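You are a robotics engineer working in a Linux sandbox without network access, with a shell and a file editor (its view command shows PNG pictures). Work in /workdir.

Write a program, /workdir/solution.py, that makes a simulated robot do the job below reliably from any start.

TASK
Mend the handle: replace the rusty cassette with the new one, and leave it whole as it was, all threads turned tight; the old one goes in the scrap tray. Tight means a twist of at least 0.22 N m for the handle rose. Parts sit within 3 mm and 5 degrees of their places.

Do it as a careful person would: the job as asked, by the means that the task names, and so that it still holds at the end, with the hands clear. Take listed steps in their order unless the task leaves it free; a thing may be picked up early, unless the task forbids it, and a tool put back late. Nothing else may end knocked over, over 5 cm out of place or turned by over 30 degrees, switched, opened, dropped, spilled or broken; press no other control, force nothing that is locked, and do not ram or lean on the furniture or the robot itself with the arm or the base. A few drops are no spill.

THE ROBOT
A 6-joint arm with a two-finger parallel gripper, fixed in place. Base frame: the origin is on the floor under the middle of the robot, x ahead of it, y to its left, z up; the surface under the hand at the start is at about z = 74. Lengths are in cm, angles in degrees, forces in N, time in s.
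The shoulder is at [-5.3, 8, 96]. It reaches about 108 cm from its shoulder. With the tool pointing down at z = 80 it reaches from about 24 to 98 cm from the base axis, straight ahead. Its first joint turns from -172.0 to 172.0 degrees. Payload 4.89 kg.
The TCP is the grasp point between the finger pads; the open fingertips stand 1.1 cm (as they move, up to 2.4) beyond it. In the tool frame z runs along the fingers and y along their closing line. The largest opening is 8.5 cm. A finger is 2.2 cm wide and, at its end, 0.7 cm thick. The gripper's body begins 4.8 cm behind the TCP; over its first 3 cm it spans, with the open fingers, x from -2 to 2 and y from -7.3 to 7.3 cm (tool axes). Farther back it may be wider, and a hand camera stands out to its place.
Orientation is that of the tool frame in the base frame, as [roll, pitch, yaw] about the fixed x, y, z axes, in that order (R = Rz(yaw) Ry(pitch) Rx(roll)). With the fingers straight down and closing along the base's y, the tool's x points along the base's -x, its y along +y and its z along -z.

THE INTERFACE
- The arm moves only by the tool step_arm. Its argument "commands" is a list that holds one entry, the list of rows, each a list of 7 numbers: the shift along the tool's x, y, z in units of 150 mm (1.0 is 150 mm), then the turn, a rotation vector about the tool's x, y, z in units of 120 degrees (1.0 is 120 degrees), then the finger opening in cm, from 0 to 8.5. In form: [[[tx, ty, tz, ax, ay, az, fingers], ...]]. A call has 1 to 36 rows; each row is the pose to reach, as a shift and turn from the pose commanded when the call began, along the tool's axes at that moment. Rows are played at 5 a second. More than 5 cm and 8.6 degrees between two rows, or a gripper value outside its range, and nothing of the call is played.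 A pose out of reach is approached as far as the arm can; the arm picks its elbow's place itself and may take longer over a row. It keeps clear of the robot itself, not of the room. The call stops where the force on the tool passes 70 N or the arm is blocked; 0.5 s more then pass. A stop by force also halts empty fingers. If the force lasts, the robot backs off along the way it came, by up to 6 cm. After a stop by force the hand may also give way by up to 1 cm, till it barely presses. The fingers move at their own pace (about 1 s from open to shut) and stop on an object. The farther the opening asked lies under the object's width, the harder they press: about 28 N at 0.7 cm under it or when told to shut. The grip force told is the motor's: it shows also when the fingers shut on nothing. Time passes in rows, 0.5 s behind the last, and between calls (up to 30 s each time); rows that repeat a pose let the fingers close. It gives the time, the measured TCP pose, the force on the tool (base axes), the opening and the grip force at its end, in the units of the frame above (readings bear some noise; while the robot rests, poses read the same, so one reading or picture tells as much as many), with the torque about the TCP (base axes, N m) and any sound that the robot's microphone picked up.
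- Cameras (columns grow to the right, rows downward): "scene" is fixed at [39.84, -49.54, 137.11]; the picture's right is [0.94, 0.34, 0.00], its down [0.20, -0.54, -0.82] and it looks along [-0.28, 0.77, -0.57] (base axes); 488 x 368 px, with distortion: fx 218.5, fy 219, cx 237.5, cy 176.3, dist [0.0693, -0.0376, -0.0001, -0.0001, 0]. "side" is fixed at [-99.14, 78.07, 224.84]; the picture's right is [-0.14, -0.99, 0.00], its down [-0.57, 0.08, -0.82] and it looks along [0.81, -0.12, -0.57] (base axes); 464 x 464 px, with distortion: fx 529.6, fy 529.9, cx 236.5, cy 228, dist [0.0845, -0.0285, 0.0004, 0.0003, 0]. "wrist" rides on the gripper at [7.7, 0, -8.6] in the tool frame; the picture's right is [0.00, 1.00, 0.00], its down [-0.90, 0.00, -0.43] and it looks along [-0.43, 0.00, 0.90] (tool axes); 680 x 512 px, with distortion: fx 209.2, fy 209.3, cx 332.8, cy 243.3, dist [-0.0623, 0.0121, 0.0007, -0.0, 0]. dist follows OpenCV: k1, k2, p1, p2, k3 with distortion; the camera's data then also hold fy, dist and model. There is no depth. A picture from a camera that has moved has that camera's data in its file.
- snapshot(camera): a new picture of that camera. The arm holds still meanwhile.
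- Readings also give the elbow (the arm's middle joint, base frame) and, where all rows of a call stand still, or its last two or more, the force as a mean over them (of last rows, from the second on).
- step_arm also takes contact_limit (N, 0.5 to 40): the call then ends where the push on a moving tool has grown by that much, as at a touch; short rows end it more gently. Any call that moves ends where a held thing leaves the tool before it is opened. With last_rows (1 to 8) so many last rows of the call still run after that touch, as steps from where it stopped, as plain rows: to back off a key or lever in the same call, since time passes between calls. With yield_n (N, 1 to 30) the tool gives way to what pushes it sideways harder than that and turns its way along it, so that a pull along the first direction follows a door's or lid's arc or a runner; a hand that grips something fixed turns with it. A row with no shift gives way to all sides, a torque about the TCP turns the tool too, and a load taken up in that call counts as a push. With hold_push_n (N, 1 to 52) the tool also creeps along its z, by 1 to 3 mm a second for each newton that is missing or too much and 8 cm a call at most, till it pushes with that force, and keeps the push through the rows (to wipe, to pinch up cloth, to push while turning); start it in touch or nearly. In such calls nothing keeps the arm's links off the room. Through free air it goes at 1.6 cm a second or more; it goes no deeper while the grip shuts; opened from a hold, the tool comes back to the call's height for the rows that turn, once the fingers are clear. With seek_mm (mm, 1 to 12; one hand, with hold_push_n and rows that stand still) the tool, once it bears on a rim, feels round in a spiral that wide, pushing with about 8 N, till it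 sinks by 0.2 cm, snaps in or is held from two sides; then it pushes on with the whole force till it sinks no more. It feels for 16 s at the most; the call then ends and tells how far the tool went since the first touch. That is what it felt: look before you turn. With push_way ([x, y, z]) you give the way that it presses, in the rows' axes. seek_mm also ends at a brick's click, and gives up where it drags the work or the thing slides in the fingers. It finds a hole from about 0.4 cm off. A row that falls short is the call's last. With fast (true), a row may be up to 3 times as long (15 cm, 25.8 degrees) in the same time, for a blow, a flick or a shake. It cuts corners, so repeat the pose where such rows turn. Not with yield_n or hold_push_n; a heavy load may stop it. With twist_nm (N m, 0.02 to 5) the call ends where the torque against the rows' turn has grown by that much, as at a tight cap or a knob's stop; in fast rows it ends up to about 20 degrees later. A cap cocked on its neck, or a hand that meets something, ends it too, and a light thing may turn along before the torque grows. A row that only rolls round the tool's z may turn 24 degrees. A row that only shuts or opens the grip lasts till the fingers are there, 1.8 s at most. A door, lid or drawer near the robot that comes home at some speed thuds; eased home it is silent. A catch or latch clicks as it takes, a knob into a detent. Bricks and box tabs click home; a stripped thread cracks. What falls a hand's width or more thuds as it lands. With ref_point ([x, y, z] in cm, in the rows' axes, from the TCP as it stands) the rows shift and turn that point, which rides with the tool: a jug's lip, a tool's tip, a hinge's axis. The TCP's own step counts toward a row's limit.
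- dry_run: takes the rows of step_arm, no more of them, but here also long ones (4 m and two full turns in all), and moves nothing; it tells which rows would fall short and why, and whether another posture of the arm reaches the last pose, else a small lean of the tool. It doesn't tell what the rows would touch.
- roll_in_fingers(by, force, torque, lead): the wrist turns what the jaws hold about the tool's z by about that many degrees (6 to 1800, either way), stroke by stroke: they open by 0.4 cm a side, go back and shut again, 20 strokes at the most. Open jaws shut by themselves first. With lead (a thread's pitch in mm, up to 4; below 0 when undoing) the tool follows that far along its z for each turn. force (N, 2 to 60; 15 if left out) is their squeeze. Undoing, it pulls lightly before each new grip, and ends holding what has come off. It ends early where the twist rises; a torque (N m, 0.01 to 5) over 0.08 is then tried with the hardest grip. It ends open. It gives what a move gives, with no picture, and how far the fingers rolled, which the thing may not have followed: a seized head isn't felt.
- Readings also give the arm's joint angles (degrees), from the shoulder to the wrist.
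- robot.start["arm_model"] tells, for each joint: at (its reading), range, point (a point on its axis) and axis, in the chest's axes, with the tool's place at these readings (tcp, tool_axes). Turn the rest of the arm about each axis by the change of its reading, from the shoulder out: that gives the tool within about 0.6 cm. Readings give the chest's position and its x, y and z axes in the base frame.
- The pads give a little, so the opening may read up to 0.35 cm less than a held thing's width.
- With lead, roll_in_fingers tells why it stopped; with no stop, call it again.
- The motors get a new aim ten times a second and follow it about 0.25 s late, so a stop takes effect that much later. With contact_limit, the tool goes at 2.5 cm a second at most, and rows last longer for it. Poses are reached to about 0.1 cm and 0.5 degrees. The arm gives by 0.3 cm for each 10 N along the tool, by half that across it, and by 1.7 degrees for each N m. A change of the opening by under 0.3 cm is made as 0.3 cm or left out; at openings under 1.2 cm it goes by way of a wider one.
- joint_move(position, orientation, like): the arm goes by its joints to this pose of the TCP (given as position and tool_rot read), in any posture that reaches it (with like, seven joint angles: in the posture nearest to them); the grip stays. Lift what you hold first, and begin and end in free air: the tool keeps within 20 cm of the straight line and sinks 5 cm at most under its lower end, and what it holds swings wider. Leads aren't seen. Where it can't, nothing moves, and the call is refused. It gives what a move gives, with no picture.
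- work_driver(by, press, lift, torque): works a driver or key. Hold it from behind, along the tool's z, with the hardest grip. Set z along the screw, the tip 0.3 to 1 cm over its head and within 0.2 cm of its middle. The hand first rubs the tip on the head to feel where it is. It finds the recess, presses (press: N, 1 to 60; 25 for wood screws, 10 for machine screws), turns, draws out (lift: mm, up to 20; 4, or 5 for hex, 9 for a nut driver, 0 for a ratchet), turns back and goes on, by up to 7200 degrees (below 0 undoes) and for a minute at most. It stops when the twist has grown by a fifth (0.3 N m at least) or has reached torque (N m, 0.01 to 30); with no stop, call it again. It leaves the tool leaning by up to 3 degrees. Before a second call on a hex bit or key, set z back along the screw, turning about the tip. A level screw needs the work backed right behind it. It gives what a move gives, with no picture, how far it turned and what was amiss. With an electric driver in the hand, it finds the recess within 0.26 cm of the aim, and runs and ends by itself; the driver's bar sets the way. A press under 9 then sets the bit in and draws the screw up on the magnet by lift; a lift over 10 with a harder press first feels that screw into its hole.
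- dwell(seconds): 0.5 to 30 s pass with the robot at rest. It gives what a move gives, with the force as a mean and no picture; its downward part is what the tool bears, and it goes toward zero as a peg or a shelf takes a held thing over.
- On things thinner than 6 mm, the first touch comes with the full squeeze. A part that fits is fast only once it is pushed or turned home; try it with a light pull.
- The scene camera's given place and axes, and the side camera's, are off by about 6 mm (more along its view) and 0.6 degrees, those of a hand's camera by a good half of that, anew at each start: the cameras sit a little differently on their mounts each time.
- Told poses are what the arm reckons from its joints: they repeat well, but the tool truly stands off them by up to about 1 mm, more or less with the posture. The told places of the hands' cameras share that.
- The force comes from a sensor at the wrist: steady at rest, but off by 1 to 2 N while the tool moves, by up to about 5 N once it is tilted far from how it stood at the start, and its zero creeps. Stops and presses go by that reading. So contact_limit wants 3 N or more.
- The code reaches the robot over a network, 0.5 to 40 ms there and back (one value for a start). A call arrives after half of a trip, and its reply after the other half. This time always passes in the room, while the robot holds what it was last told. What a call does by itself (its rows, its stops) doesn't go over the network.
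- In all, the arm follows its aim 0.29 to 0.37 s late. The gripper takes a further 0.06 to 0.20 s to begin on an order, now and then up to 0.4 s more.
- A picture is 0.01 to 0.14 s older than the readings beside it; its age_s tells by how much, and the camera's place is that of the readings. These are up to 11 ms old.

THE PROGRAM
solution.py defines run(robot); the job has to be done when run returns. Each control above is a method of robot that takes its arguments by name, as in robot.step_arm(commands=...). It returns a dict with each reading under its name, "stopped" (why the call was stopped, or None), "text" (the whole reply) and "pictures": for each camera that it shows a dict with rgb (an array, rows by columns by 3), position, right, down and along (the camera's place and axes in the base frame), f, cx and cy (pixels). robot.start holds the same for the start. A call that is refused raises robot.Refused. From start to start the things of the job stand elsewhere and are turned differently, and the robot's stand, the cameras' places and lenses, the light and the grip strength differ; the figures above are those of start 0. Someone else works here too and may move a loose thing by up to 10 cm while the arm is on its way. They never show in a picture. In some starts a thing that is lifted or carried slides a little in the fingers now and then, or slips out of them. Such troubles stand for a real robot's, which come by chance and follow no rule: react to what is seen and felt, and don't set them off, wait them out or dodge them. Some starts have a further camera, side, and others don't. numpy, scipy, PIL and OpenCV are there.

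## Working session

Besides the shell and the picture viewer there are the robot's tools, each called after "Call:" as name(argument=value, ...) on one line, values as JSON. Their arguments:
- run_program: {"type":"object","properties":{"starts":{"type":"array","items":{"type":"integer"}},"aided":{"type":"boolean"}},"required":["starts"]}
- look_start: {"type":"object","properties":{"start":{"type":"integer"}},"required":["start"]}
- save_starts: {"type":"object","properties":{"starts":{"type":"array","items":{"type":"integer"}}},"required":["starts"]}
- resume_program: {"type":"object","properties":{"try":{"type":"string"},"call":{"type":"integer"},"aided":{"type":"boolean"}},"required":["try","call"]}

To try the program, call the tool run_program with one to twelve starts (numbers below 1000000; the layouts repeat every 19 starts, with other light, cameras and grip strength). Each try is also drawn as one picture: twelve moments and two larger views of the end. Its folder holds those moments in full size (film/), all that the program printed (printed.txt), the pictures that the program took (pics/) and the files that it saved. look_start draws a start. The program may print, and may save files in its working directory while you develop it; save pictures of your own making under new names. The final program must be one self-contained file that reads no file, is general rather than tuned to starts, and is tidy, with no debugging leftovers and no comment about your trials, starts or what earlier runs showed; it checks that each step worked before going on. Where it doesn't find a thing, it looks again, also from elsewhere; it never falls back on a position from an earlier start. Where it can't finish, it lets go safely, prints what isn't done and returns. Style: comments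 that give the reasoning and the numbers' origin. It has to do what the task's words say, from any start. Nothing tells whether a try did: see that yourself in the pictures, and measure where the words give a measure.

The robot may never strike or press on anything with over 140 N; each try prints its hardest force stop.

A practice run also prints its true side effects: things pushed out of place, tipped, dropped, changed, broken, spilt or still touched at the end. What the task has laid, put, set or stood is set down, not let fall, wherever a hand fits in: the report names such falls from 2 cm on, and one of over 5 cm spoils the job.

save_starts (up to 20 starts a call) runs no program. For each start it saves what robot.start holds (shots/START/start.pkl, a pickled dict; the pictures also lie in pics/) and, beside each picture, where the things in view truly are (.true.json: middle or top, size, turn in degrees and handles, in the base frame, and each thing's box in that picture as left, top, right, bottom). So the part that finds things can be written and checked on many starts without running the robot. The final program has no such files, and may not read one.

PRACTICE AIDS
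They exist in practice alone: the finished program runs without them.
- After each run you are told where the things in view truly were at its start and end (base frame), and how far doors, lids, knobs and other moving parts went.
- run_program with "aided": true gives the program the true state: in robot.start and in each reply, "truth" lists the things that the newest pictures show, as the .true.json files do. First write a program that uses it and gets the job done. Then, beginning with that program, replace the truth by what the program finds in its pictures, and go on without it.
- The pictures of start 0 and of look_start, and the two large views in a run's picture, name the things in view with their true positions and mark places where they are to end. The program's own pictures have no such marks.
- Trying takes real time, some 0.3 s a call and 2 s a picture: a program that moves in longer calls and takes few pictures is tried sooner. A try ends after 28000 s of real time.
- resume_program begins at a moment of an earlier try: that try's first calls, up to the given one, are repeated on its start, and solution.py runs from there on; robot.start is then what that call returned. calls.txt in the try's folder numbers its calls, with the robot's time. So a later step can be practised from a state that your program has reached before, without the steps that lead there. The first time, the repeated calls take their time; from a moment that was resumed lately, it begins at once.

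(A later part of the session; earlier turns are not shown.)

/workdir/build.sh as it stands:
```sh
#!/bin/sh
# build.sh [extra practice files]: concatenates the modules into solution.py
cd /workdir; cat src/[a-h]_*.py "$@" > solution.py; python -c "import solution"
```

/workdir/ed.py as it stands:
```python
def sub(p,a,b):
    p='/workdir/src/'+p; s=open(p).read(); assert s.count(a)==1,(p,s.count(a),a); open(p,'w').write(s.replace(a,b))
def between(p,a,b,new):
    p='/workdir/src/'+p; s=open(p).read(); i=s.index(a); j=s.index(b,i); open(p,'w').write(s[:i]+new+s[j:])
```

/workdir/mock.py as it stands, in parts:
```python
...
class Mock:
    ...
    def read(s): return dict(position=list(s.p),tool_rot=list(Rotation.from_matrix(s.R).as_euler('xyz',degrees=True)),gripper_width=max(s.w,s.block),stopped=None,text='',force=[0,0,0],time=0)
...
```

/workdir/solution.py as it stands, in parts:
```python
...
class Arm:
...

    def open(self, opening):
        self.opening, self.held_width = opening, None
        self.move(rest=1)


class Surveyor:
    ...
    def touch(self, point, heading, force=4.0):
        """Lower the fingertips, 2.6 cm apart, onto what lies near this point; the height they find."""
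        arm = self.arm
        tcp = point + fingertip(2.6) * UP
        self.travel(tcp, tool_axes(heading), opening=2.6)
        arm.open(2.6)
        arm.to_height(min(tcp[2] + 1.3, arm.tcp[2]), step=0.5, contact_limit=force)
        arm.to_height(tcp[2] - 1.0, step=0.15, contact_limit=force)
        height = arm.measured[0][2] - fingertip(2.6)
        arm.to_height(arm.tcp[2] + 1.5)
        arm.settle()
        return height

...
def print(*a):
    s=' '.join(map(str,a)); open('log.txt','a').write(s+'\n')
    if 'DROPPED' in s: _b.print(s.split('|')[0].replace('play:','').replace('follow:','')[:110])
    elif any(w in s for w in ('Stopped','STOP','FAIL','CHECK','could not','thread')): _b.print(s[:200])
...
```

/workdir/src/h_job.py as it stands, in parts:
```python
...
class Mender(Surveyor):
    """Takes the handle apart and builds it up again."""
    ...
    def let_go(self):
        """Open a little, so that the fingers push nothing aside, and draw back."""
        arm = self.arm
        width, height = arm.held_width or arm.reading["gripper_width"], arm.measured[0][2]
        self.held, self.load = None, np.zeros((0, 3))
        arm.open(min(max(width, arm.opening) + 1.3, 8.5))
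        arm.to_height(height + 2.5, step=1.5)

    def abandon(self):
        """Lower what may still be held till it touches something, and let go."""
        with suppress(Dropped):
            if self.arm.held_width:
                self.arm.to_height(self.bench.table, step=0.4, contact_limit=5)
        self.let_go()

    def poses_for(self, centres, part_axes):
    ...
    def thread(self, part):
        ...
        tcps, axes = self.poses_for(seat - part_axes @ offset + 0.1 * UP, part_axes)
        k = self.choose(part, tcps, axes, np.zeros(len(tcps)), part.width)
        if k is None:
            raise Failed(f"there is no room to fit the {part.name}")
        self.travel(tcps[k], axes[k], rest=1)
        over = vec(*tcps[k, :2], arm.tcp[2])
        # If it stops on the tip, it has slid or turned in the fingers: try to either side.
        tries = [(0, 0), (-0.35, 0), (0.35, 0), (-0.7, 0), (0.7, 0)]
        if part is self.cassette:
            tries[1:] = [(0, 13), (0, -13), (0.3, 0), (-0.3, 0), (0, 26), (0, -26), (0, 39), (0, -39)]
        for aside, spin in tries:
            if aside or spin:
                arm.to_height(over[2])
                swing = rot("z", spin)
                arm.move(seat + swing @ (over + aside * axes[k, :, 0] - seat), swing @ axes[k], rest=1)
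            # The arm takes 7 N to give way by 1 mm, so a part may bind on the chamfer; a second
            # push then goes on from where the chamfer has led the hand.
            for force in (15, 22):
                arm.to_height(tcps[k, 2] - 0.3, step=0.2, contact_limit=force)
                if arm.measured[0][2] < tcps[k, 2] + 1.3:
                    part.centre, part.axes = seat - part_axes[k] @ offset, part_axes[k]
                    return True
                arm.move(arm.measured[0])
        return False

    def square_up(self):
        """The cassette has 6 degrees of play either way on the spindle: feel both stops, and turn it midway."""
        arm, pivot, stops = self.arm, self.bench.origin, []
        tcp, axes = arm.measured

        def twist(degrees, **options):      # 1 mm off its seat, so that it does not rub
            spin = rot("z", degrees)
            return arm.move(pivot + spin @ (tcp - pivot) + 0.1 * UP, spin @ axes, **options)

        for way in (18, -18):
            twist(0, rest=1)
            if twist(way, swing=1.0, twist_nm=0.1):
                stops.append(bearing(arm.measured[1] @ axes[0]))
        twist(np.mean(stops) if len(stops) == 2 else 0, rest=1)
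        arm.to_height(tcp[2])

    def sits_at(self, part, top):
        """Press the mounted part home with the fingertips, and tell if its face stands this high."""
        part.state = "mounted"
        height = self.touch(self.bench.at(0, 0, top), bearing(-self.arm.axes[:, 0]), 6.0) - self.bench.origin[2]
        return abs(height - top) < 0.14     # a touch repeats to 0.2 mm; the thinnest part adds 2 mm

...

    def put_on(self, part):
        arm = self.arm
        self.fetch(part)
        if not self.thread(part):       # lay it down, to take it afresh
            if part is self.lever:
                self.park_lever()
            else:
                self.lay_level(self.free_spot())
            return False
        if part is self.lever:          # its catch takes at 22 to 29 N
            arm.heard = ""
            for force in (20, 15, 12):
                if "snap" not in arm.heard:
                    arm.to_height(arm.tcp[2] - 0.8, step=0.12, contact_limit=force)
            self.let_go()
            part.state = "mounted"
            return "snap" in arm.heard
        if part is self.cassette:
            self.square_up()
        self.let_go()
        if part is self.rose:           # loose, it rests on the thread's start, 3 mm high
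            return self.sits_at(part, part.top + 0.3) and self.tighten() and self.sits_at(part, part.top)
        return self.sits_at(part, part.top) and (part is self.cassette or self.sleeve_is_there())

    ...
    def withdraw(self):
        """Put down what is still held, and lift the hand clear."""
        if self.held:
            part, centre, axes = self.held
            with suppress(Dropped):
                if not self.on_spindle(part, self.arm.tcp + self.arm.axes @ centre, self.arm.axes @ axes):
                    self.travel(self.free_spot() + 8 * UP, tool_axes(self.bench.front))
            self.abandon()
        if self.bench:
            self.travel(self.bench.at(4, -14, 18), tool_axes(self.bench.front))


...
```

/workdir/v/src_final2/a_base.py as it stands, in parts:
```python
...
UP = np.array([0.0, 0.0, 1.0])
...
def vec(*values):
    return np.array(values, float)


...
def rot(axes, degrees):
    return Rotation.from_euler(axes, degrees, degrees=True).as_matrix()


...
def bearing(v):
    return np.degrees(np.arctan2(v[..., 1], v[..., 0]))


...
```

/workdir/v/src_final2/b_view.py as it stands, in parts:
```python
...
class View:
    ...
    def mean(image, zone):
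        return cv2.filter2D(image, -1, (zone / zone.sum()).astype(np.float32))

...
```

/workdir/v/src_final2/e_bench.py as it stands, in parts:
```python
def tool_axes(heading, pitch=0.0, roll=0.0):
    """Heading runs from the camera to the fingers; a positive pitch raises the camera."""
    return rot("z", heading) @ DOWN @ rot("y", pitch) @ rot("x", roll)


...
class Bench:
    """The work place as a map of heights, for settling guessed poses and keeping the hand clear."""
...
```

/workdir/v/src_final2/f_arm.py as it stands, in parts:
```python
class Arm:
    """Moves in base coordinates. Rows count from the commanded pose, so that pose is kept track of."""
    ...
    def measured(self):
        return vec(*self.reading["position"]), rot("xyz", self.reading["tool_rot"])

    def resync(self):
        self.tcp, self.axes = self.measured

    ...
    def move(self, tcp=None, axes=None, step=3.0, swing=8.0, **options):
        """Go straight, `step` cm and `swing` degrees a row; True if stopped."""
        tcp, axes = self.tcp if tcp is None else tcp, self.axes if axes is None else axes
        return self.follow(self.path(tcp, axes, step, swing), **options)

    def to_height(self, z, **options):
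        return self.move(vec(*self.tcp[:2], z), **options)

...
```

```bash
cd /workdir && ./build.sh && awk 'length>120' solution.py; wc -l solution.py; python - <<'E'
import ast,re,collections
s=open('/workdir/solution.py').read(); t=ast.parse(s)
words=collections.Counter(re.findall(r'[A-Za-z_]\w*',s))
for n in ast.walk(t):
    if isinstance(n,(ast.FunctionDef,ast.ClassDef)) and words[n.name]<2: print('unused def',n.name)
    if isinstance(n,ast.Attribute) and isinstance(n.ctx,ast.Store) and words[n.attr]<2: print('unused attr',n.attr)
    if isinstance(n,ast.FunctionDef):
        st={x.id for x in ast.walk(n) if isinstance(x,ast.Name) and isinstance(x.ctx,ast.Store)}|{a.arg for a in n.args.args}
        ld={x.id for x in ast.walk(n) if isinstance(x,ast.Name) and isinstance(x.ctx,ast.Load)}
        u=st-ld-{'_','self'}
        if u: print(n.name,u)
for n in t.body:
    if isinstance(n,ast.Assign):
        for x in ast.walk(n.targets[0]):
            if isinstance(x,ast.Name) and words[x.id]<2: print('unused const',x.id)
print([w for w in ('truth','pickle','open(','start0','debug') if w in s.replace('arm.open(','').replace('def open(','')])
E
sed -n '/def spot_door/,/def survey/p' solution.py; rm -rf v/src_final2; cp -r src v/src_final2; cp solution.py v/solution_final2.py
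```

```text
1471 solution.py
unused def run
[]
    def spot_door(self):
        """The middle of the door's top to a centimetre or so, as (x, y, z, yaw), and a view of it.

        The hand looks about from one post after another on an arc round the robot. From afar, the
        leaflet or things on the floor may pass for the door, so each guess is checked from near by.
        """
        arm = self.arm
        hub = vec(*arm.base[:2], max(arm.tcp[2], TABLE_HEIGHT + 31))    # over the leaflet, which stands 27 cm tall
        radius = 65     # closer in, the leaning arm would meet the robot's body

        def glance(heading, pan, pitch):
            swing = wrap(bearing(arm.tcp - hub) - heading)
            for way in heading + np.linspace(swing, 0, 2 + int(abs(swing) / 31))[1:]:
                # Gently, as it is not known yet what stands about.
                arm.move(hub + radius * rot("z", way)[:, 0], tool_axes(way + pan, pitch), rest=1, contact_limit=12)
            return self.look()

        for heading in bearing(arm.tcp - hub) + vec(0, -30, 30, 60, -60):
            views = [glance(heading, pan, -30) for pan in (-70, 0, 70)]
            for guess in door_candidates(views, arm.tcp, 80, 1.0, 0.15)[:5]:
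                found = [guess]
                for least in (0.3, 0.65):       # first to aim, then to be sure: the door gives 0.7 to 0.9
                    way, distance = bearing(found[0][:3] - hub), np.linalg.norm(found[0][:2] - hub[:2])
                    if not 45 < distance < 105 or abs(wrap(way - heading)) > 80:        # out of easy reach
                        break
                    view = glance(way, 0, -20)
                    found = door_candidates([view], found[0], 40, 0.5, least)
                    if not found:
                        break
                else:
                    return found[0], view
        raise Failed("the door was not found")

    def survey(self):
```

Call:
run_program(starts=[500,501,502,503,504,505])

```text
start 500: the program ran to its end; ended at 543 s after 237 calls; force stops 0; side effects: none; picture: runs/065_start500/film.png
truly, at the start (base frame, cm): cassette middle [33.7, 71.2, 74.4], turned -99.0 degrees; handle rose middle [16.3, 89.8, 79.3], turned -45.0 degrees; door lever middle [20.3, 85.7, 83.0], turned -45.0 degrees; lev scrap top [45.3, 65.8, 74.4], turned -45.0 degrees
truly, at the end (base frame, cm): cassette middle [16.3, 89.8, 79.2], turned -45.0 degrees; handle rose middle [16.3, 89.8, 79.3], turned 26.0 degrees; door lever middle [20.4, 85.8, 83.0], turned -44.0 degrees; rusty cassette middle [45.3, 65.7, 74.8], turned 20.0 degrees; lev scrap top [45.3, 65.8, 74.4], turned -45.0 degrees; scrap tray middle [45.3, 65.8, 75.5], turned -45.0 degrees; lever rest middle [3.2, 115.6, 76.1], turned -45.0 degrees; leaflet middle [28.2, 115.4, 87.3], turned -51.0 degrees
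Done: take off the lever
Done: unscrew the rose
Done: take off the bush
Done: put the rusty cassette in the scrap tray
Done: fit the new cassette
Done: put back the bush
Done: screw the rose tight
Done: push the lever home

start 501: the program ran to its end; ended at 511 s after 234 calls; force stops 0; side effects: none; picture: runs/065_start501/film.png
truly, at the start (base frame, cm): cassette middle [39.0, 68.0, 74.4], turned 34.0 degrees; handle rose middle [19.8, 72.1, 79.3], turned -45.0 degrees; door lever middle [23.9, 68.0, 83.0], turned -45.0 degrees; lev scrap top [33.2, 49.4, 74.4], turned -115.0 degrees
truly, at the end (base frame, cm): cassette middle [19.8, 72.1, 79.2], turned -45.0 degrees; handle rose middle [19.8, 72.1, 79.3], turned 31.0 degrees; door lever middle [23.9, 68.1, 83.0], turned -45.0 degrees; rusty cassette middle [33.1, 49.6, 74.8], turned -20.0 degrees; lev scrap top [33.2, 49.4, 74.4], turned -115.0 degrees; scrap tray middle [33.2, 49.4, 75.5], turned -115.0 degrees; lever rest middle [6.7, 97.9, 76.1], turned -45.0 degrees
Done: take off the lever
Done: unscrew the rose
Done: take off the bush
Done: put the rusty cassette in the scrap tray
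Done: fit the new cassette
Done: put back the bush
Done: screw the rose tight
Done: push the lever home

start 502: the program ran to its end; ended at 521 s after 235 calls; force stops 0; side effects: none; picture: runs/065_start502/film.png
truly, at the start (base frame, cm): cassette middle [39.4, 55.2, 74.4], turned -124.0 degrees; nylon bush middle [26.9, 79.2, 80.2], turned -45.0 degrees; handle rose middle [26.9, 79.2, 79.3], turned -45.0 degrees; door lever middle [31.0, 75.1, 83.0], turned -45.0 degrees; lev scrap top [48.4, 70.5, 74.4], turned 59.0 degrees
truly, at the end (base frame, cm): cassette middle [26.9, 79.2, 79.2], turned -45.0 degrees; handle rose middle [26.9, 79.2, 79.3], turned 16.0 degrees; door lever middle [30.8, 75.0, 83.0], turned -47.0 degrees; rusty cassette middle [48.7, 70.7, 74.8], turned -20.0 degrees; lev scrap top [48.4, 70.5, 74.4], turned 59.0 degrees; scrap tray middle [48.4, 70.5, 75.5], turned 59.0 degrees; lever rest middle [13.8, 105.0, 76.1], turned -45.0 degrees
Done: take off the lever
Done: unscrew the rose
Done: take off the bush
Done: put the rusty cassette in the scrap tray
Done: fit the new cassette
Done: put back the bush
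Done: screw the rose tight
Done: push the lever home

start 503: the program ran to its end; ended at 548 s after 243 calls; force stops 0; side effects: none; picture: runs/065_start503/film.png
truly, at the start (base frame, cm): cassette middle [25.1, 76.7, 74.4], turned -10.0 degrees; handle rose middle [12.7, 72.1, 79.3], turned -45.0 degrees; door lever middle [16.8, 68.0, 83.0], turned -45.0 degrees; lev scrap top [41.7, 48.1, 74.4], turned -45.0 degrees
truly, at the end (base frame, cm): cassette middle [12.7, 72.2, 79.2], turned 45.0 degrees; nylon bush middle [12.8, 72.2, 80.2], turned -56.0 degrees; handle rose middle [12.7, 72.1, 79.3], turned -82.0 degrees; door lever middle [16.9, 68.1, 83.0], turned -44.0 degrees; rusty cassette middle [41.5, 47.9, 74.8], turned 20.0 degrees; lev scrap top [41.7, 48.1, 74.4], turned -45.0 degrees; scrap tray middle [41.7, 48.1, 75.5], turned -45.0 degrees; lever rest middle [-0.4, 97.9, 76.1], turned -45.0 degrees
Done: take off the lever
Done: unscrew the rose
Done: take off the bush
Done: put the rusty cassette in the scrap tray
Done: fit the new cassette
Done: put back the bush
Done: screw the rose tight
Done: push the lever home

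start 504: the program ran to its end; ended at 629 s after 279 calls; force stops 0; side effects: none; picture: runs/065_start504/film.png
truly, at the start (base frame, cm): cassette middle [53.4, 63.6, 74.4], turned 33.0 degrees; nylon bush middle [33.9, 79.2, 80.2], turned -45.0 degrees; handle rose middle [33.9, 79.2, 79.3], turned -45.0 degrees; door lever middle [38.0, 75.1, 83.0], turned -45.0 degrees; lev scrap top [62.9, 55.2, 74.4], turned -45.0 degrees
truly, at the end (base frame, cm): handle rose middle [33.9, 79.2, 79.3], turned -83.0 degrees; door lever middle [38.1, 75.2, 83.0], turned -44.0 degrees; rusty cassette middle [62.7, 54.9, 74.8], turned 20.0 degrees; lev scrap top [62.9, 55.2, 74.4], turned -45.0 degrees; leaflet middle [58.1, 87.8, 87.3], turned -45.0 degrees; scrap tray middle [62.9, 55.2, 75.5], turned -45.0 degrees; lever rest middle [20.9, 105.0, 76.1], turned -45.0 degrees
Done: take off the lever
Done: unscrew the rose
Done: take off the bush
Done: put the rusty cassette in the scrap tray
Done: fit the new cassette
Done: put back the bush
Done: screw the rose tight
Done: push the lever home

start 505: the program ran to its end; ended at 531 s after 236 calls; force stops 0; side effects: none; picture: runs/065_start505/film.png
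truly, at the start (base frame, cm): cassette middle [26.1, 67.6, 74.4], turned -33.0 degrees; handle rose middle [19.8, 86.3, 79.3], turned -45.0 degrees; door lever middle [23.9, 82.2, 83.0], turned -45.0 degrees; lev scrap top [48.8, 62.2, 74.4], turned -45.0 degrees; scrap tray middle [48.8, 62.2, 75.5], turned -45.0 degrees
truly, at the end (base frame, cm): cassette middle [19.8, 86.2, 79.2], turned -135.0 degrees; nylon bush middle [19.8, 86.3, 80.2], turned -53.0 degrees; handle rose middle [19.8, 86.3, 79.3], turned 32.0 degrees; door lever middle [23.9, 82.2, 83.0], turned -45.0 degrees; rusty cassette middle [48.5, 62.2, 74.8], turned 20.0 degrees; lev scrap top [48.8, 62.2, 74.4], turned -45.0 degrees; scrap tray middle [48.8, 62.2, 75.5], turned -45.0 degrees; lever rest middle [6.7, 112.1, 76.1], turned -45.0 degrees; leaflet middle [40.6, 105.6, 87.3], turned -45.0 degrees
Done: take off the lever
Done: unscrew the rose
Done: take off the bush
Done: put the rusty cassette in the scrap tray
Done: fit the new cassette
Done: put back the bush
Done: screw the rose tight
Done: push the lever home
```

View /workdir/runs/065_start504/film.png

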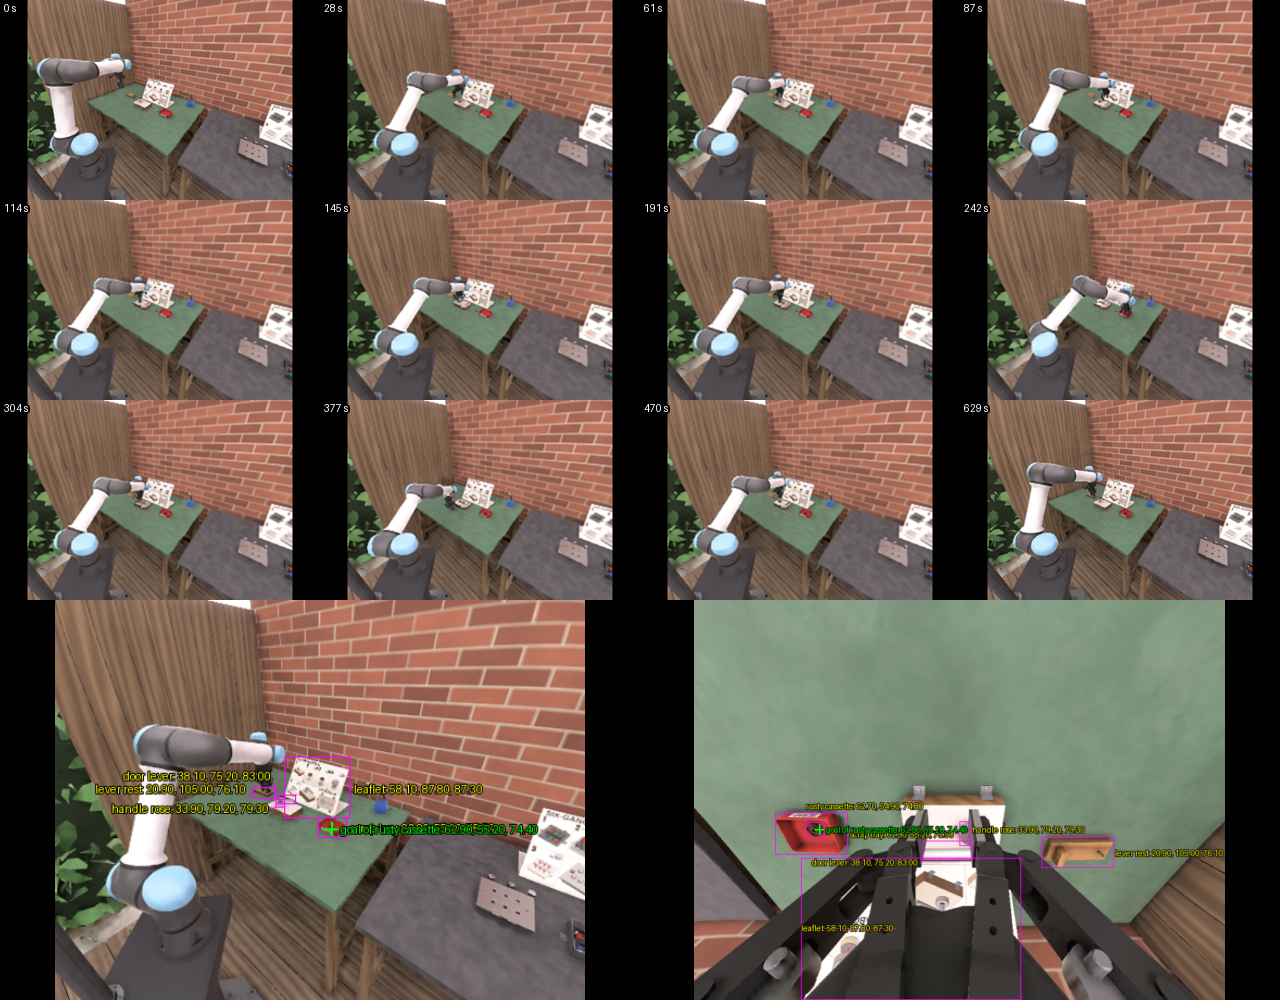

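```bash
cd /workdir && tail -24 runs/065_start502/calls.txt | tr '\n' ';'; echo; tail -12 runs/061_start397/replies.txt | cut -c1-220
```

```text
212 473.3 s step_arm;213 474.3 s step_arm;214 476.8 s step_arm;215 476.8 s snapshot;216 479.9 s step_arm;217 479.9 s snapshot;218 482.8 s step_arm;219 482.8 s snapshot;220 486.3 s step_arm;221 487.3 s step_arm;222 489.3 s step_arm;223 491.0 s step_arm;224 492.8 s step_arm;225 495.1 s step_arm;226 502.6 s step_arm;227 505.8 s step_arm;228 506.6 s step_arm;229 509.2 s step_arm;230 511.3 s step_arm;231 513.3 s step_arm;232 515.6 s step_arm;233 516.8 s step_arm;234 517.6 s step_arm;235 520.7 s step_arm;
498.1 take<fetch<put_on n7 [11.84, 61.86, 81.27] w4.25 F[0.7, -0.3, -0.1] T[0.04, 0.1, 0.01]  
499.7 take<fetch<put_on n5 [11.83, 61.89, 79.25] w4.25 F[0.2, -0.8, 0.4] T[0.09, 0.06, 0.02]  
501.5 grip<take<fetch<put_on n3 [11.83, 61.89, 79.22] w1.87 F[0.1, -1.2, 0.4] T[0.12, 0.06, 0.02]  
503.3 to_height<travel<thread<put_on n6 [11.85, 61.9, 82.18] w1.87 F[0.6, -1.0, -1.9] T[0.08, 0.15, -0.02]  
511.1 travel<thread<put_on n31 [9.36, 75.45, 87.49] w1.87 F[1.1, -0.7, -1.3] T[0.11, 0.19, -0.02]  
515.3 to_height<thread<put_on n18 [9.37, 75.53, 84.25] w1.87 F[-0.1, -1.7, 5.8] T[0.0, 0.07, 0.02]  
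517.3 to_height<put_on n7 [9.39, 75.54, 84.23] w1.87 F[1.4, -3.3, 19.1] T[-0.1, 0.12, 0.03]  
519.3 to_height<put_on n7 [9.36, 75.56, 83.68] w1.87 F[-2.1, -6.5, 25.7] T[-0.04, 0.18, 0.07]  ['heard: snap']
521.6 open<let_go<put_on n2 [9.36, 75.56, 83.68] w3.19 F[0.9, -0.9, -0.2] T[0.12, 0.11, 0.01]  
522.8 to_height<let_go<put_on n3 [9.32, 75.47, 86.2] w3.19 F[0.3, 0.1, -0.6] T[-0.06, 0.03, -0.02]  
523.8 to_height<travel<withdraw n2 [9.32, 75.48, 89.22] w3.19 F[0.8, 0.1, -0.1] T[-0.05, 0.13, -0.03]  
526.8 travel<withdraw n12 [2.08, 62.92, 96.33] w3.19 F[0.8, -0.2, -0.5] T[0.01, 0.12, -0.03]  
```

```bash
cd /workdir && cat > src/y_play.py <<'E'

def run(robot):
    arm=Arm(robot); arm.opening=0.6; print(robot.start['text'][:400])
    def yaw(tag):
        t={o['name']:o for o in robot.snapshot(camera='wrist')['truth']}; o=t.get('door lever'); print(tag,o and (o['yaw'],o['centre'],o['tilt']),arm.reading['tool_rot'],arm.reading['wrist_torque'],arm.reading['force'],(arm.reading['stopped'] or '')[:30])
    yaw('start')
    tcp,A=arm.measured; tcp=tcp+.05*UP
    arm.move(tcp,A,rest=1); yaw('eased')
    for lim in (.1,.2):
      for d in (14,-14):
        arm.move(tcp,A,rest=1); arm.move(tcp,rot('z',d)@A,swing=1,twist_nm=lim); yaw(d)
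    arm.open(3.2); yaw('open')
E
./build.sh src/y_play.py
```

```text
(no output)
```

Call:
resume_program(try="065_start502", call=231, aided=true)

```text
start 502: the program ran to its end; ended at 525 s after 17 calls; force stops 0; side effects: none; picture: runs/066_start502/film.png
truly, at the start (base frame, cm): cassette middle [39.4, 55.2, 74.4], turned -124.0 degrees; nylon bush middle [26.9, 79.2, 80.2], turned -45.0 degrees; handle rose middle [26.9, 79.2, 79.3], turned -45.0 degrees; door lever middle [31.0, 75.1, 83.0], turned -45.0 degrees; lev scrap top [48.4, 70.5, 74.4], turned 59.0 degrees
truly, at the end (base frame, cm): cassette middle [26.9, 79.2, 79.2], turned -45.0 degrees; nylon bush middle [26.8, 79.3, 80.2], turned -55.0 degrees; handle rose middle [26.9, 79.2, 79.3], turned 16.0 degrees; door lever middle [30.8, 75.0, 83.0], turned -47.0 degrees; rusty cassette middle [48.7, 70.7, 74.8], turned -20.0 degrees; lev scrap top [48.4, 70.5, 74.4], turned 59.0 degrees; scrap tray middle [48.4, 70.5, 75.5], turned 59.0 degrees; lever rest middle [13.8, 105.0, 76.1], turned -45.0 degrees; leaflet middle [57.6, 96.2, 87.3], turned -48.0 degrees
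time: 513.3
position: [27.03, 78.96, 84.19]
tool_rot: [179.7, 0.1, 134.8]
force: [-3.7, -12.9, 33.7]
wrist_torque: [-0.19, 0.08, 0.01]
gripper_width: 1.88
finger_force: 38.4
joint angles: [65.7, 52.8, 0.0, 57.4, 110.3, 90.3, 110.9]
elbow: [19.29, 31.1, 121.7]
joints allow a turn about the tool's z of: [60.0, -280.0]
chest position: [-0.03, -0.1, 96.01]
chest axes: [[1.0, 0.0, 0.0004], [0.0, 1.0, 0
start (-47.0, [30.8, 75.0, 83.0], 0) [179.7, 0.1, 134.8] [-0.19, 0.08, 0.01] [-3.7, -12.9, 33.7] 
eased (-47.0, [30.8, 75.0, 83.0], 0) [179.7, 0.1, 134.8] [-0.15, 0.11, 0.02] [-3.4, -13.1, 33.7] 
14 (-47.0, [30.8, 75.0, 83.0], 0) [179.7, 0.0, 135.2] [-0.04, -0.01, 0.14] [-0.6, -5.0, 3.0] stopped in row 2: the torque g
-14 (-47.0, [30.8, 75.0, 83.0], 0) [179.9, 0.1, 133.5] [0.09, -0.03, -0.18] [-0.3, -0.8, 0.7] stopped in row 3: the torque g
14 (-47.0, [30.8, 75.0, 83.0], 0) [179.1, 0.5, 137.9] [0.06, -0.06, -0.29] [-0.9, -0.8, -1.1] stopped in row 4: the torque g
-14 (-47.0, [30.8, 75.0, 83.0], 0) [179.8, 0.1, 134.0] [0.0, -0.01, -0.38] [-0.6, 0.1, -0.6] stopped in row 3: the torque g
open (-47.0, [30.8, 75.0, 83.0], 0) [179.8, 0.1, 134.5] [0.08, -0.02, 0.01] [-0.1, -0.2, 0.0]
```

```bash
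cd /workdir && sed -i 's/tcp=tcp+.05\*UP/tcp=tcp+.15*UP; arm.play([(arm.tcp,A)],contact_limit=5)/; s/; print(robot.start\[.text.\]\[:400\])//' src/y_play.py && ./build.sh src/y_play.py
```

```text
(no output)
```

Call:
resume_program(try="065_start502", call=228, aided=true)

```text
start 502: the program ran to its end; ended at 529 s after 18 calls; force stops 0; side effects: lev lever is still touched; picture: runs/067_start502/film.png
truly, at the start (base frame, cm): cassette middle [39.4, 55.2, 74.4], turned -124.0 degrees; nylon bush middle [26.9, 79.2, 80.2], turned -45.0 degrees; handle rose middle [26.9, 79.2, 79.3], turned -45.0 degrees; door lever middle [31.0, 75.1, 83.0], turned -45.0 degrees; lev scrap top [48.4, 70.5, 74.4], turned 59.0 degrees
truly, at the end (base frame, cm): cassette middle [26.9, 79.2, 79.2], turned -45.0 degrees; nylon bush middle [26.8, 79.3, 80.2], turned -55.0 degrees; handle rose middle [26.9, 79.2, 79.3], turned 16.0 degrees; door lever middle [30.9, 74.6, 81.5], turned -53.0 degrees; rusty cassette middle [48.7, 70.7, 74.8], turned -20.0 degrees; lev scrap top [48.4, 70.5, 74.4], turned 59.0 degrees; scrap tray middle [48.4, 70.5, 75.5], turned 59.0 degrees; lever rest middle [13.8, 105.0, 76.1], turned -45.0 degrees; leaflet middle [57.6, 96.2, 87.3], turned -48.0 degrees
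start (-47.0, [30.8, 75.1, 84.8], 0) [-180.0, 0.2, 134.8] [0.04, 0.0, 0.0] [0.3, -1.0, 0.4] 
eased (-47.0, [30.8, 75.1, 84.9], 0) [-180.0, 0.1, 134.8] [0.1, 0.07, -0.01] [0.2, -0.2, -1.1] 
14 (-33.0, [31.7, 76.2, 84.9], 0) [179.9, -0.2, 148.8] [0.07, 0.05, -0.02] [0.4, -0.6, -0.6] 
-14 (-61.0, [29.7, 74.3, 84.9], 1) [-179.8, -0.2, 120.7] [0.09, 0.04, -0.01] [-0.2, -1.3, -0.4] 
14 (-33.0, [31.7, 76.1, 84.9], 1) [-179.8, 0.1, 148.5] [0.05, 0.01, 0.0] [0.0, -0.3, -1.0] 
-14 (-60.0, [29.8, 74.3, 84.9], 1) [-179.7, -0.1, 121.1] [0.07, 0.02, 0.0] [-0.2, -1.1, -0.7] 
open (-53.0, [30.9, 74.6, 81.5], 32) [-179.7, -0.1, 120.6] [0.06, -0.03, 0.0] [0.1, 0.0, 0.0]
```

Call:
resume_program(try="065_start502", call=229, aided=true)

```text
start 502: the program ran to its end; ended at 524 s after 18 calls; force stops 0; side effects: none; picture: runs/068_start502/film.png
truly, at the start (base frame, cm): cassette middle [39.4, 55.2, 74.4], turned -124.0 degrees; nylon bush middle [26.9, 79.2, 80.2], turned -45.0 degrees; handle rose middle [26.9, 79.2, 79.3], turned -45.0 degrees; door lever middle [31.0, 75.1, 83.0], turned -45.0 degrees; lev scrap top [48.4, 70.5, 74.4], turned 59.0 degrees
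truly, at the end (base frame, cm): nylon bush middle [26.8, 79.3, 80.2], turned -55.0 degrees; handle rose middle [26.9, 79.2, 79.3], turned 16.0 degrees; door lever middle [30.7, 74.9, 83.1], turned -48.0 degrees; rusty cassette middle [48.7, 70.7, 74.8], turned -20.0 degrees; lev scrap top [48.4, 70.5, 74.4], turned 59.0 degrees; scrap tray middle [48.4, 70.5, 75.5], turned 59.0 degrees; lever rest middle [13.8, 105.0, 76.1], turned -45.0 degrees; leaflet middle [57.6, 96.2, 87.3], turned -48.0 degrees
start (-47.0, [30.8, 75.0, 83.1], 0) [179.6, 0.2, 134.8] [0.15, -0.05, 0.03] [-0.7, -6.9, 6.5] 
eased (-47.0, [30.8, 75.0, 83.1], 0) [179.7, 0.2, 134.8] [0.19, -0.07, 0.03] [-0.9, -6.3, 4.6] 
14 (-46.0, [30.9, 75.1, 83.1], 0) [179.6, 0.1, 135.3] [0.06, -0.01, 0.04] [0.1, -1.0, 0.7] stopped in row 3: the torque g
-14 (-50.0, [30.6, 74.8, 83.3], 0) [179.7, 0.4, 130.6] [-0.01, 0.07, 0.02] [0.2, -0.2, -0.5] stopped in row 6: the torque g
14 (-40.0, [31.3, 75.5, 83.2], 0) [179.7, 0.4, 141.4] [0.09, 0.02, -0.09] [-0.1, -0.4, -0.7] stopped in row 9: the torque g
-14 (-50.0, [30.6, 74.8, 83.3], 0) [179.7, 0.4, 130.3] [0.0, 0.07, 0.04] [-0.1, -0.1, -0.8] stopped in row 7: the torque g
open (-48.0, [30.7, 74.9, 83.1], 0) [179.7, 0.4, 130.3] [0.02, 0.04, -0.01] [0.2, 0.0, 0.0]
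```

```bash
cd /workdir && cat > e1.py <<'E'
from ed import *
between('h_job.py','    def square_up','    def sits_at','''    def square_up(self):
        """A square hole has 5 to 7 degrees of play either way: feel both stops, and turn the part midway."""
        arm, pivot, stops = self.arm, self.bench.origin, []
        tcp, axes = arm.measured

        def twist(degrees, **options):      # 1 mm off its seat, so that it does not rub
            spin = rot("z", degrees)
            return arm.move(pivot + spin @ (tcp - pivot) + 0.1 * UP, spin @ axes, **options)

        for way in (18, -18):
            twist(0, rest=1)
            if twist(way, swing=1.0, twist_nm=0.1):
                stops.append(bearing(arm.measured[1] @ axes[0]))
        # Stops that lie closer together than the play were felt on something else.
        twist(np.mean(stops) if len(stops) == 2 and stops[0] - stops[1] > 9 else 0, rest=1)
        arm.to_height(tcp[2])

''')
sub('h_job.py','''        if part is self.cassette:
            self.square_up()
        self.let_go()
''','''        self.let_go()
''')
sub('h_job.py','''            return False
        if part is self.lever:          # its catch''','''            return False
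        if part in (self.cassette, self.lever):
            self.square_up()
        if part is self.lever:          # its catch''')
sub('h_job.py','''tool_axes(self.bench.front))


def run''','''tool_axes(self.bench.front), opening=8.5)


def run''')
E
python e1.py; cat > src/y_square.py <<'E'

# ---------------- practice only: fits the lever again and again with a wrong idea of its turn
def run(robot):
    robot.start["pictures"]=robot.snapshot(camera="wrist")["pictures"]; job=Mender(robot); arm=job.arm; arm.opening=.6
    job.bench=b=Bench(vec(26.87,79.1,78.35,-45.2),arm.base)
    def yaw():
        t={o['name']:o for o in robot.snapshot(camera='wrist')['truth']}; o=t.get('door lever'); return o and (o['yaw'],o['centre'])
    p0,A=arm.measured
    for off,dx,dy in ((0,0,0),(4,0,.1),(-2,0,.2),(3,.1,.1),(0,-.1,0),(5,.15,.2),(2,0,-.05),(0,-.15,.2)):
        arm.move(p0+(dx,dy,0),rot('z',off)@A,rest=1)
        arm.to_height(83.6,step=.2,contact_limit=15); y0=yaw(); t=arm.reading['time']
        job.square_up(); y1=yaw(); arm.heard=''
        for force in (20, 15, 12):
            if "snap" not in arm.heard: arm.to_height(arm.tcp[2] - 0.8, step=0.12, contact_limit=force)
        _b.print(off,y0,'->',y1,yaw(),arm.heard,arm.reading['force'],round(arm.reading['time']-t))
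        arm.to_height(84.4); arm.to_height(85.4,step=.25,contact_limit=30); arm.resync()
_tw=Arm.play
def _q(self,poses,**k):
    r=_play0(self,poses,**k)
    if 'twist_nm' in k: _b.print('   ',(self.reading['stopped'] or '')[:18],self.reading['tool_rot'][2],self.reading['wrist_torque'][2],self.reading['force'])
    return r
Arm.play=_q
E
printf '\nimport builtins as _b\n_play0=Arm.play\n' > src/y_b.py; ./build.sh src/y_b.py src/y_square.py
```

```text
(no output)
```

Call:
resume_program(try="065_start502", call=228, aided=true)

```text
start 502: the program ran to its end; ended at 660 s after 124 calls; force stops 0; side effects: lev lever is still touched; picture: runs/069_start502/film.png
truly, at the start (base frame, cm): cassette middle [39.4, 55.2, 74.4], turned -124.0 degrees; nylon bush middle [26.9, 79.2, 80.2], turned -45.0 degrees; handle rose middle [26.9, 79.2, 79.3], turned -45.0 degrees; door lever middle [31.0, 75.1, 83.0], turned -45.0 degrees; lev scrap top [48.4, 70.5, 74.4], turned 59.0 degrees
truly, at the end (base frame, cm): nylon bush middle [26.8, 79.3, 80.2], turned -55.0 degrees; handle rose middle [26.9, 79.2, 79.3], turned 16.0 degrees; door lever middle [30.9, 75.1, 84.2], turned -45.0 degrees; rusty cassette middle [48.7, 70.7, 74.8], turned -20.0 degrees; lev scrap top [48.4, 70.5, 74.4], turned 59.0 degrees; scrap tray middle [48.4, 70.5, 75.5], turned 59.0 degrees; lever rest middle [13.8, 105.0, 76.1], turned -45.0 degrees; leaflet middle [57.6, 96.2, 87.3], turned -48.0 degrees
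    stopped in row 10: 141.8 -0.04 [-0.4, -0.8, -0.4]
    stopped in row 6:  130.8 0.02 [-0.2, -0.6, -0.3]
0 (-47.0, [30.8, 75.0, 83.1]) -> (-45.0, [31.0, 75.2, 83.2]) (-45.0, [31.0, 75.1, 83.0]) heard: snap [-3.0, -4.1, 0.3] 12
    stopped in row 5:  141.4 -0.06 [-1.5, -2.5, -2.9]
    stopped in row 11: 130.6 0.03 [0.0, -0.7, -0.5]
4 (-42.0, [31.2, 75.4, 84.1]) -> (-45.0, [31.0, 75.2, 84.1]) (-45.0, [31.0, 75.1, 83.0]) heard: snap [-0.3, -3.2, -1.5] 14
    stopped in row 11: 140.9 -0.09 [-0.7, -3.9, -4.1]
    stopped in row 5:  130.1 0.05 [-0.5, -3.3, -3.6]
-2 (-48.0, [30.8, 75.0, 83.8]) -> (-45.0, [31.0, 75.2, 83.8]) (-45.0, [31.0, 75.1, 83.2])  [0.3, 0.1, 1.2] 15
    stopped in row 5:  140.8 -0.05 [0.1, 0.0, -0.5]
    stopped in row 11: 130.0 0.03 [-0.2, -0.3, -0.4]
3 (-42.0, [31.2, 75.3, 83.2]) -> (-45.0, [30.9, 75.1, 83.1]) (-45.0, [31.0, 75.1, 83.0]) heard: snap [-2.5, -6.7, 25.6] 12
    stopped in row 8:  140.8 -0.02 [0.6, -0.8, -0.3]
    stopped in row 7:  130.2 0.02 [-0.5, -0.4, 0.1]
0 (-45.0, [30.9, 75.1, 83.1]) -> (-45.0, [30.9, 75.1, 83.1]) (-45.0, [30.9, 75.1, 83.0]) heard: snap [-0.5, -0.3, 0.3] 12
    stopped in row 3:  140.8 -0.03 [-0.5, 0.0, -0.6]
    stopped in row 13: 129.8 0.04 [-0.4, -0.5, -0.3]
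5 (-40.0, [31.3, 75.5, 83.2]) -> (-45.0, [31.0, 75.1, 83.2]) (-45.0, [31.0, 75.1, 83.0]) heard: snap [0.1, -0.4, 0.6] 12
    stopped in row 6:  140.4 -0.04 [-0.2, -0.5, -0.6]
    stopped in row 9:  129.8 0.07 [0.0, -0.7, 0.1]
2 (-44.0, [31.1, 75.2, 83.1]) -> (-45.0, [30.9, 75.1, 83.2]) (-45.0, [30.9, 75.1, 83.0]) heard: snap [0.1, -3.8, 0.2] 13
    stopped in row 8:  140.5 -0.06 [-0.9, -3.0, -4.3]
    stopped in row 7:  130.2 0.07 [-0.2, -1.1, -0.7]
0 (-45.0, [30.9, 75.2, 83.9]) -> (-45.0, [30.9, 75.2, 83.9]) (-45.0, [30.9, 75.2, 83.2])  [-0.1, -0.8, 1.1] 14
```

```bash
cd /workdir && cat > e1.py <<'E'
from ed import *
sub('h_job.py','''        arm.to_height(tcp[2])

    def sits_at''','''        arm.to_height(tcp[2] - 1.3, step=0.2, contact_limit=5)

    def push_home(self):
        """Press the lever down till its catch snaps, which takes 22 to 29 N; True if it was heard."""
        arm = self.arm
        arm.heard = ""
        for force in (20, 33, 45):
            if "snap" not in arm.heard:
                more = float(np.clip(force - arm.reading["force"][2], 5, 40))
                arm.to_height(arm.tcp[2] - 1.6, step=0.12, contact_limit=more)
        return "snap" in arm.heard

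    def sits_at''')
between('h_job.py','''        if part is self.lever:          # its catch''','''        self.let_go()
        if part is self.rose''','''        if part is self.lever:
            home = self.push_home()
            self.let_go()
            part.state = "mounted"
            return home
''')
sub('h_job.py','''    def put_on(self, part):
        arm = self.arm
''','''    def put_on(self, part):
''')
s=open('/workdir/src/y_square.py').read()
i=s.index("        for force in (20"); j=s.index("        _b.print(off")
s=s[:i]+"        job.push_home()\n"+s[j:]
s=s.replace("if 'twist_nm' in k: _b.print('   ',(self.reading['stopped'] or '')[:18],self.reading['tool_rot'][2],self.reading['wrist_torque'][2],self.reading['force'])","if 'contact_limit' in k and poses[-1][0][2]<85: _b.print('   ',round(k['contact_limit']),(self.reading['stopped'] or '')[:18],(self.reading['stopped'] or '')[-30:],self.reading['position'][2],self.reading['force'],'snap' in self.reading['text'])")
s=s.replace("((0,0,0),(4,0,.1),(-2,0,.2),(3,.1,.1),(0,-.1,0),(5,.15,.2),(2,0,-.05),(0,-.15,.2))","((0,0,0),(4,0,.1),(-2,0,.2),(0,-.15,.2),(0,-.2,.25),(2,.2,0))")
open('/workdir/src/y_square.py','w').write(s)
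E
python e1.py; ./build.sh src/y_b.py src/y_square.py; sed -n '/def put_on/,/def persist/p' src/h_job.py
```

```text
    def put_on(self, part):
        self.fetch(part)
        if not self.thread(part):       # lay it down, to take it afresh
            if part is self.lever:
                self.park_lever()
            else:
                self.lay_level(self.free_spot())
            return False
        if part in (self.cassette, self.lever):
            self.square_up()
        if part is self.lever:
            home = self.push_home()
            self.let_go()
            part.state = "mounted"
            return home
        self.let_go()
        if part is self.rose:           # loose, it rests on the thread's start, 3 mm high
            return self.sits_at(part, part.top + 0.3) and self.tighten() and self.sits_at(part, part.top)
        return self.sits_at(part, part.top) and (part is self.cassette or self.sleeve_is_there())

    def persist(self, step, part):
```

Call:
resume_program(try="065_start502", call=228, aided=true)

```text
start 502: the program ran to its end; ended at 632 s after 91 calls; force stops 0; side effects: lev lever is still touched; picture: runs/070_start502/film.png
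truly, at the start (base frame, cm): cassette middle [39.4, 55.2, 74.4], turned -124.0 degrees; nylon bush middle [26.9, 79.2, 80.2], turned -45.0 degrees; handle rose middle [26.9, 79.2, 79.3], turned -45.0 degrees; door lever middle [31.0, 75.1, 83.0], turned -45.0 degrees; lev scrap top [48.4, 70.5, 74.4], turned 59.0 degrees
truly, at the end (base frame, cm): nylon bush middle [26.8, 79.3, 80.2], turned -55.0 degrees; handle rose middle [26.9, 79.2, 79.3], turned 16.0 degrees; door lever middle [31.0, 75.2, 84.3], turned -45.0 degrees; rusty cassette middle [48.7, 70.7, 74.8], turned -20.0 degrees; lev scrap top [48.4, 70.5, 74.4], turned 59.0 degrees; scrap tray middle [48.4, 70.5, 75.5], turned 59.0 degrees; lever rest middle [13.8, 105.0, 76.1], turned -45.0 degrees; leaflet middle [57.6, 96.2, 87.3], turned -48.0 degrees
long as the tool got 84.3 [0.4, 0.0, 0.2] False
    20 stopped in row 12: , as far along as the tool got 84.3 [-0.3, -0.3, 1.4] False
    32   84.17 [-2.5, -6.9, 27.5] True
0 (-47.0, [30.8, 75.0, 83.1]) -> (-45.0, [31.0, 75.1, 83.1]) (-45.0, [31.0, 75.1, 83.0]) heard: snap [-2.5, -6.9, 27.5] 14
    15 stopped in row 11: , as far along as the tool got 84.33 [-0.6, -5.0, -0.6] False
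    5 stopped in row 3:  , as far along as the tool got 84.32 [0.3, -0.2, -0.2] False
    20 stopped in row 12: , as far along as the tool got 84.32 [-0.2, -0.2, 1.2] False
    32   84.19 [-2.4, -6.6, 27.5] True
4 (-42.0, [31.1, 75.3, 83.2]) -> (-45.0, [31.0, 75.1, 83.1]) (-45.0, [31.0, 75.1, 83.0]) heard: snap [-2.4, -6.6, 27.5] 15
    15 stopped in row 10: , as far along as the tool got 84.35 [-1.2, -5.1, -1.3] False
    5 stopped in row 3:  , as far along as the tool got 84.37 [-0.4, -1.5, -0.1] False
    20 stopped in row 12: , as far along as the tool got 84.29 [-0.3, -0.6, 1.6] False
    31 stopped in row 14: , as far along as the tool got 84.18 [-0.1, -4.5, 1.2] True
-2 (-48.0, [30.8, 75.0, 83.2]) -> (-45.0, [31.0, 75.2, 83.3]) (-45.0, [31.0, 75.1, 83.0]) heard: snap [-0.1, -4.5, 1.2] 14
    15 stopped in row 7:  , as far along as the tool got 85.35 [1.7, -5.5, -3.8] False
    5 stopped in row 7:  , as far along as the tool got 84.32 [-0.3, -1.1, -0.5] False
    20 stopped in row 12: , as far along as the tool got 84.3 [-0.2, -1.8, 1.6] False
    31 stopped in row 14: , as far along as the tool got 84.18 [-0.5, -4.1, 0.7] True
0 (-45.0, [30.9, 75.2, 84.2]) -> (-45.0, [31.0, 75.2, 83.2]) (-45.0, [31.0, 75.1, 83.0]) heard: snap [-0.5, -4.1, 0.7] 16
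    15 stopped in row 6:  , as far along as the tool got 85.72 [-0.9, -3.4, -2.5] False
    5   84.4 [0.1, 0.0, -0.8] False
    21 stopped in row 13: , as far along as the tool got 84.32 [-0.5, -0.6, 0.9] False
    32 stopped in row 14: , as far along as the tool got 84.17 [-2.7, -0.8, 0.8] True
0 (-45.0, [31.0, 75.2, 84.6]) -> (-45.0, [30.9, 75.1, 83.3]) (-45.0, [30.9, 75.1, 83.0]) heard: snap [-2.7, -0.8, 0.8] 16
    15 stopped in row 12: , as far along as the tool got 84.29 [-3.6, -0.7, -0.5] False
    5 stopped in row 4:  , as far along as the tool got 84.28 [-0.6, -0.4, 0.1] False
    20 stopped in row 12: , as far along as the tool got 84.28 [-0.3, -0.6, 0.9] False
    32   84.19 [-2.5, -6.7, 28.1] True
2 (-43.0, [31.1, 75.2, 83.1]) -> (-45.0, [31.0, 75.1, 83.1]) (-45.0, [31.0, 75.1, 83.0]) heard: snap [-2.5, -6.7, 28.1] 15
```

```bash
cd /workdir && python - <<'E'
from ed import *
sub('h_job.py','for force in (20, 33, 45):','for force in (33, 45):')
E
./build.sh && awk 'length>120' solution.py; rm -rf v/src_final3; cp -r src v/src_final3; cp solution.py v/solution_final3.py
```

```text
(no output)
```

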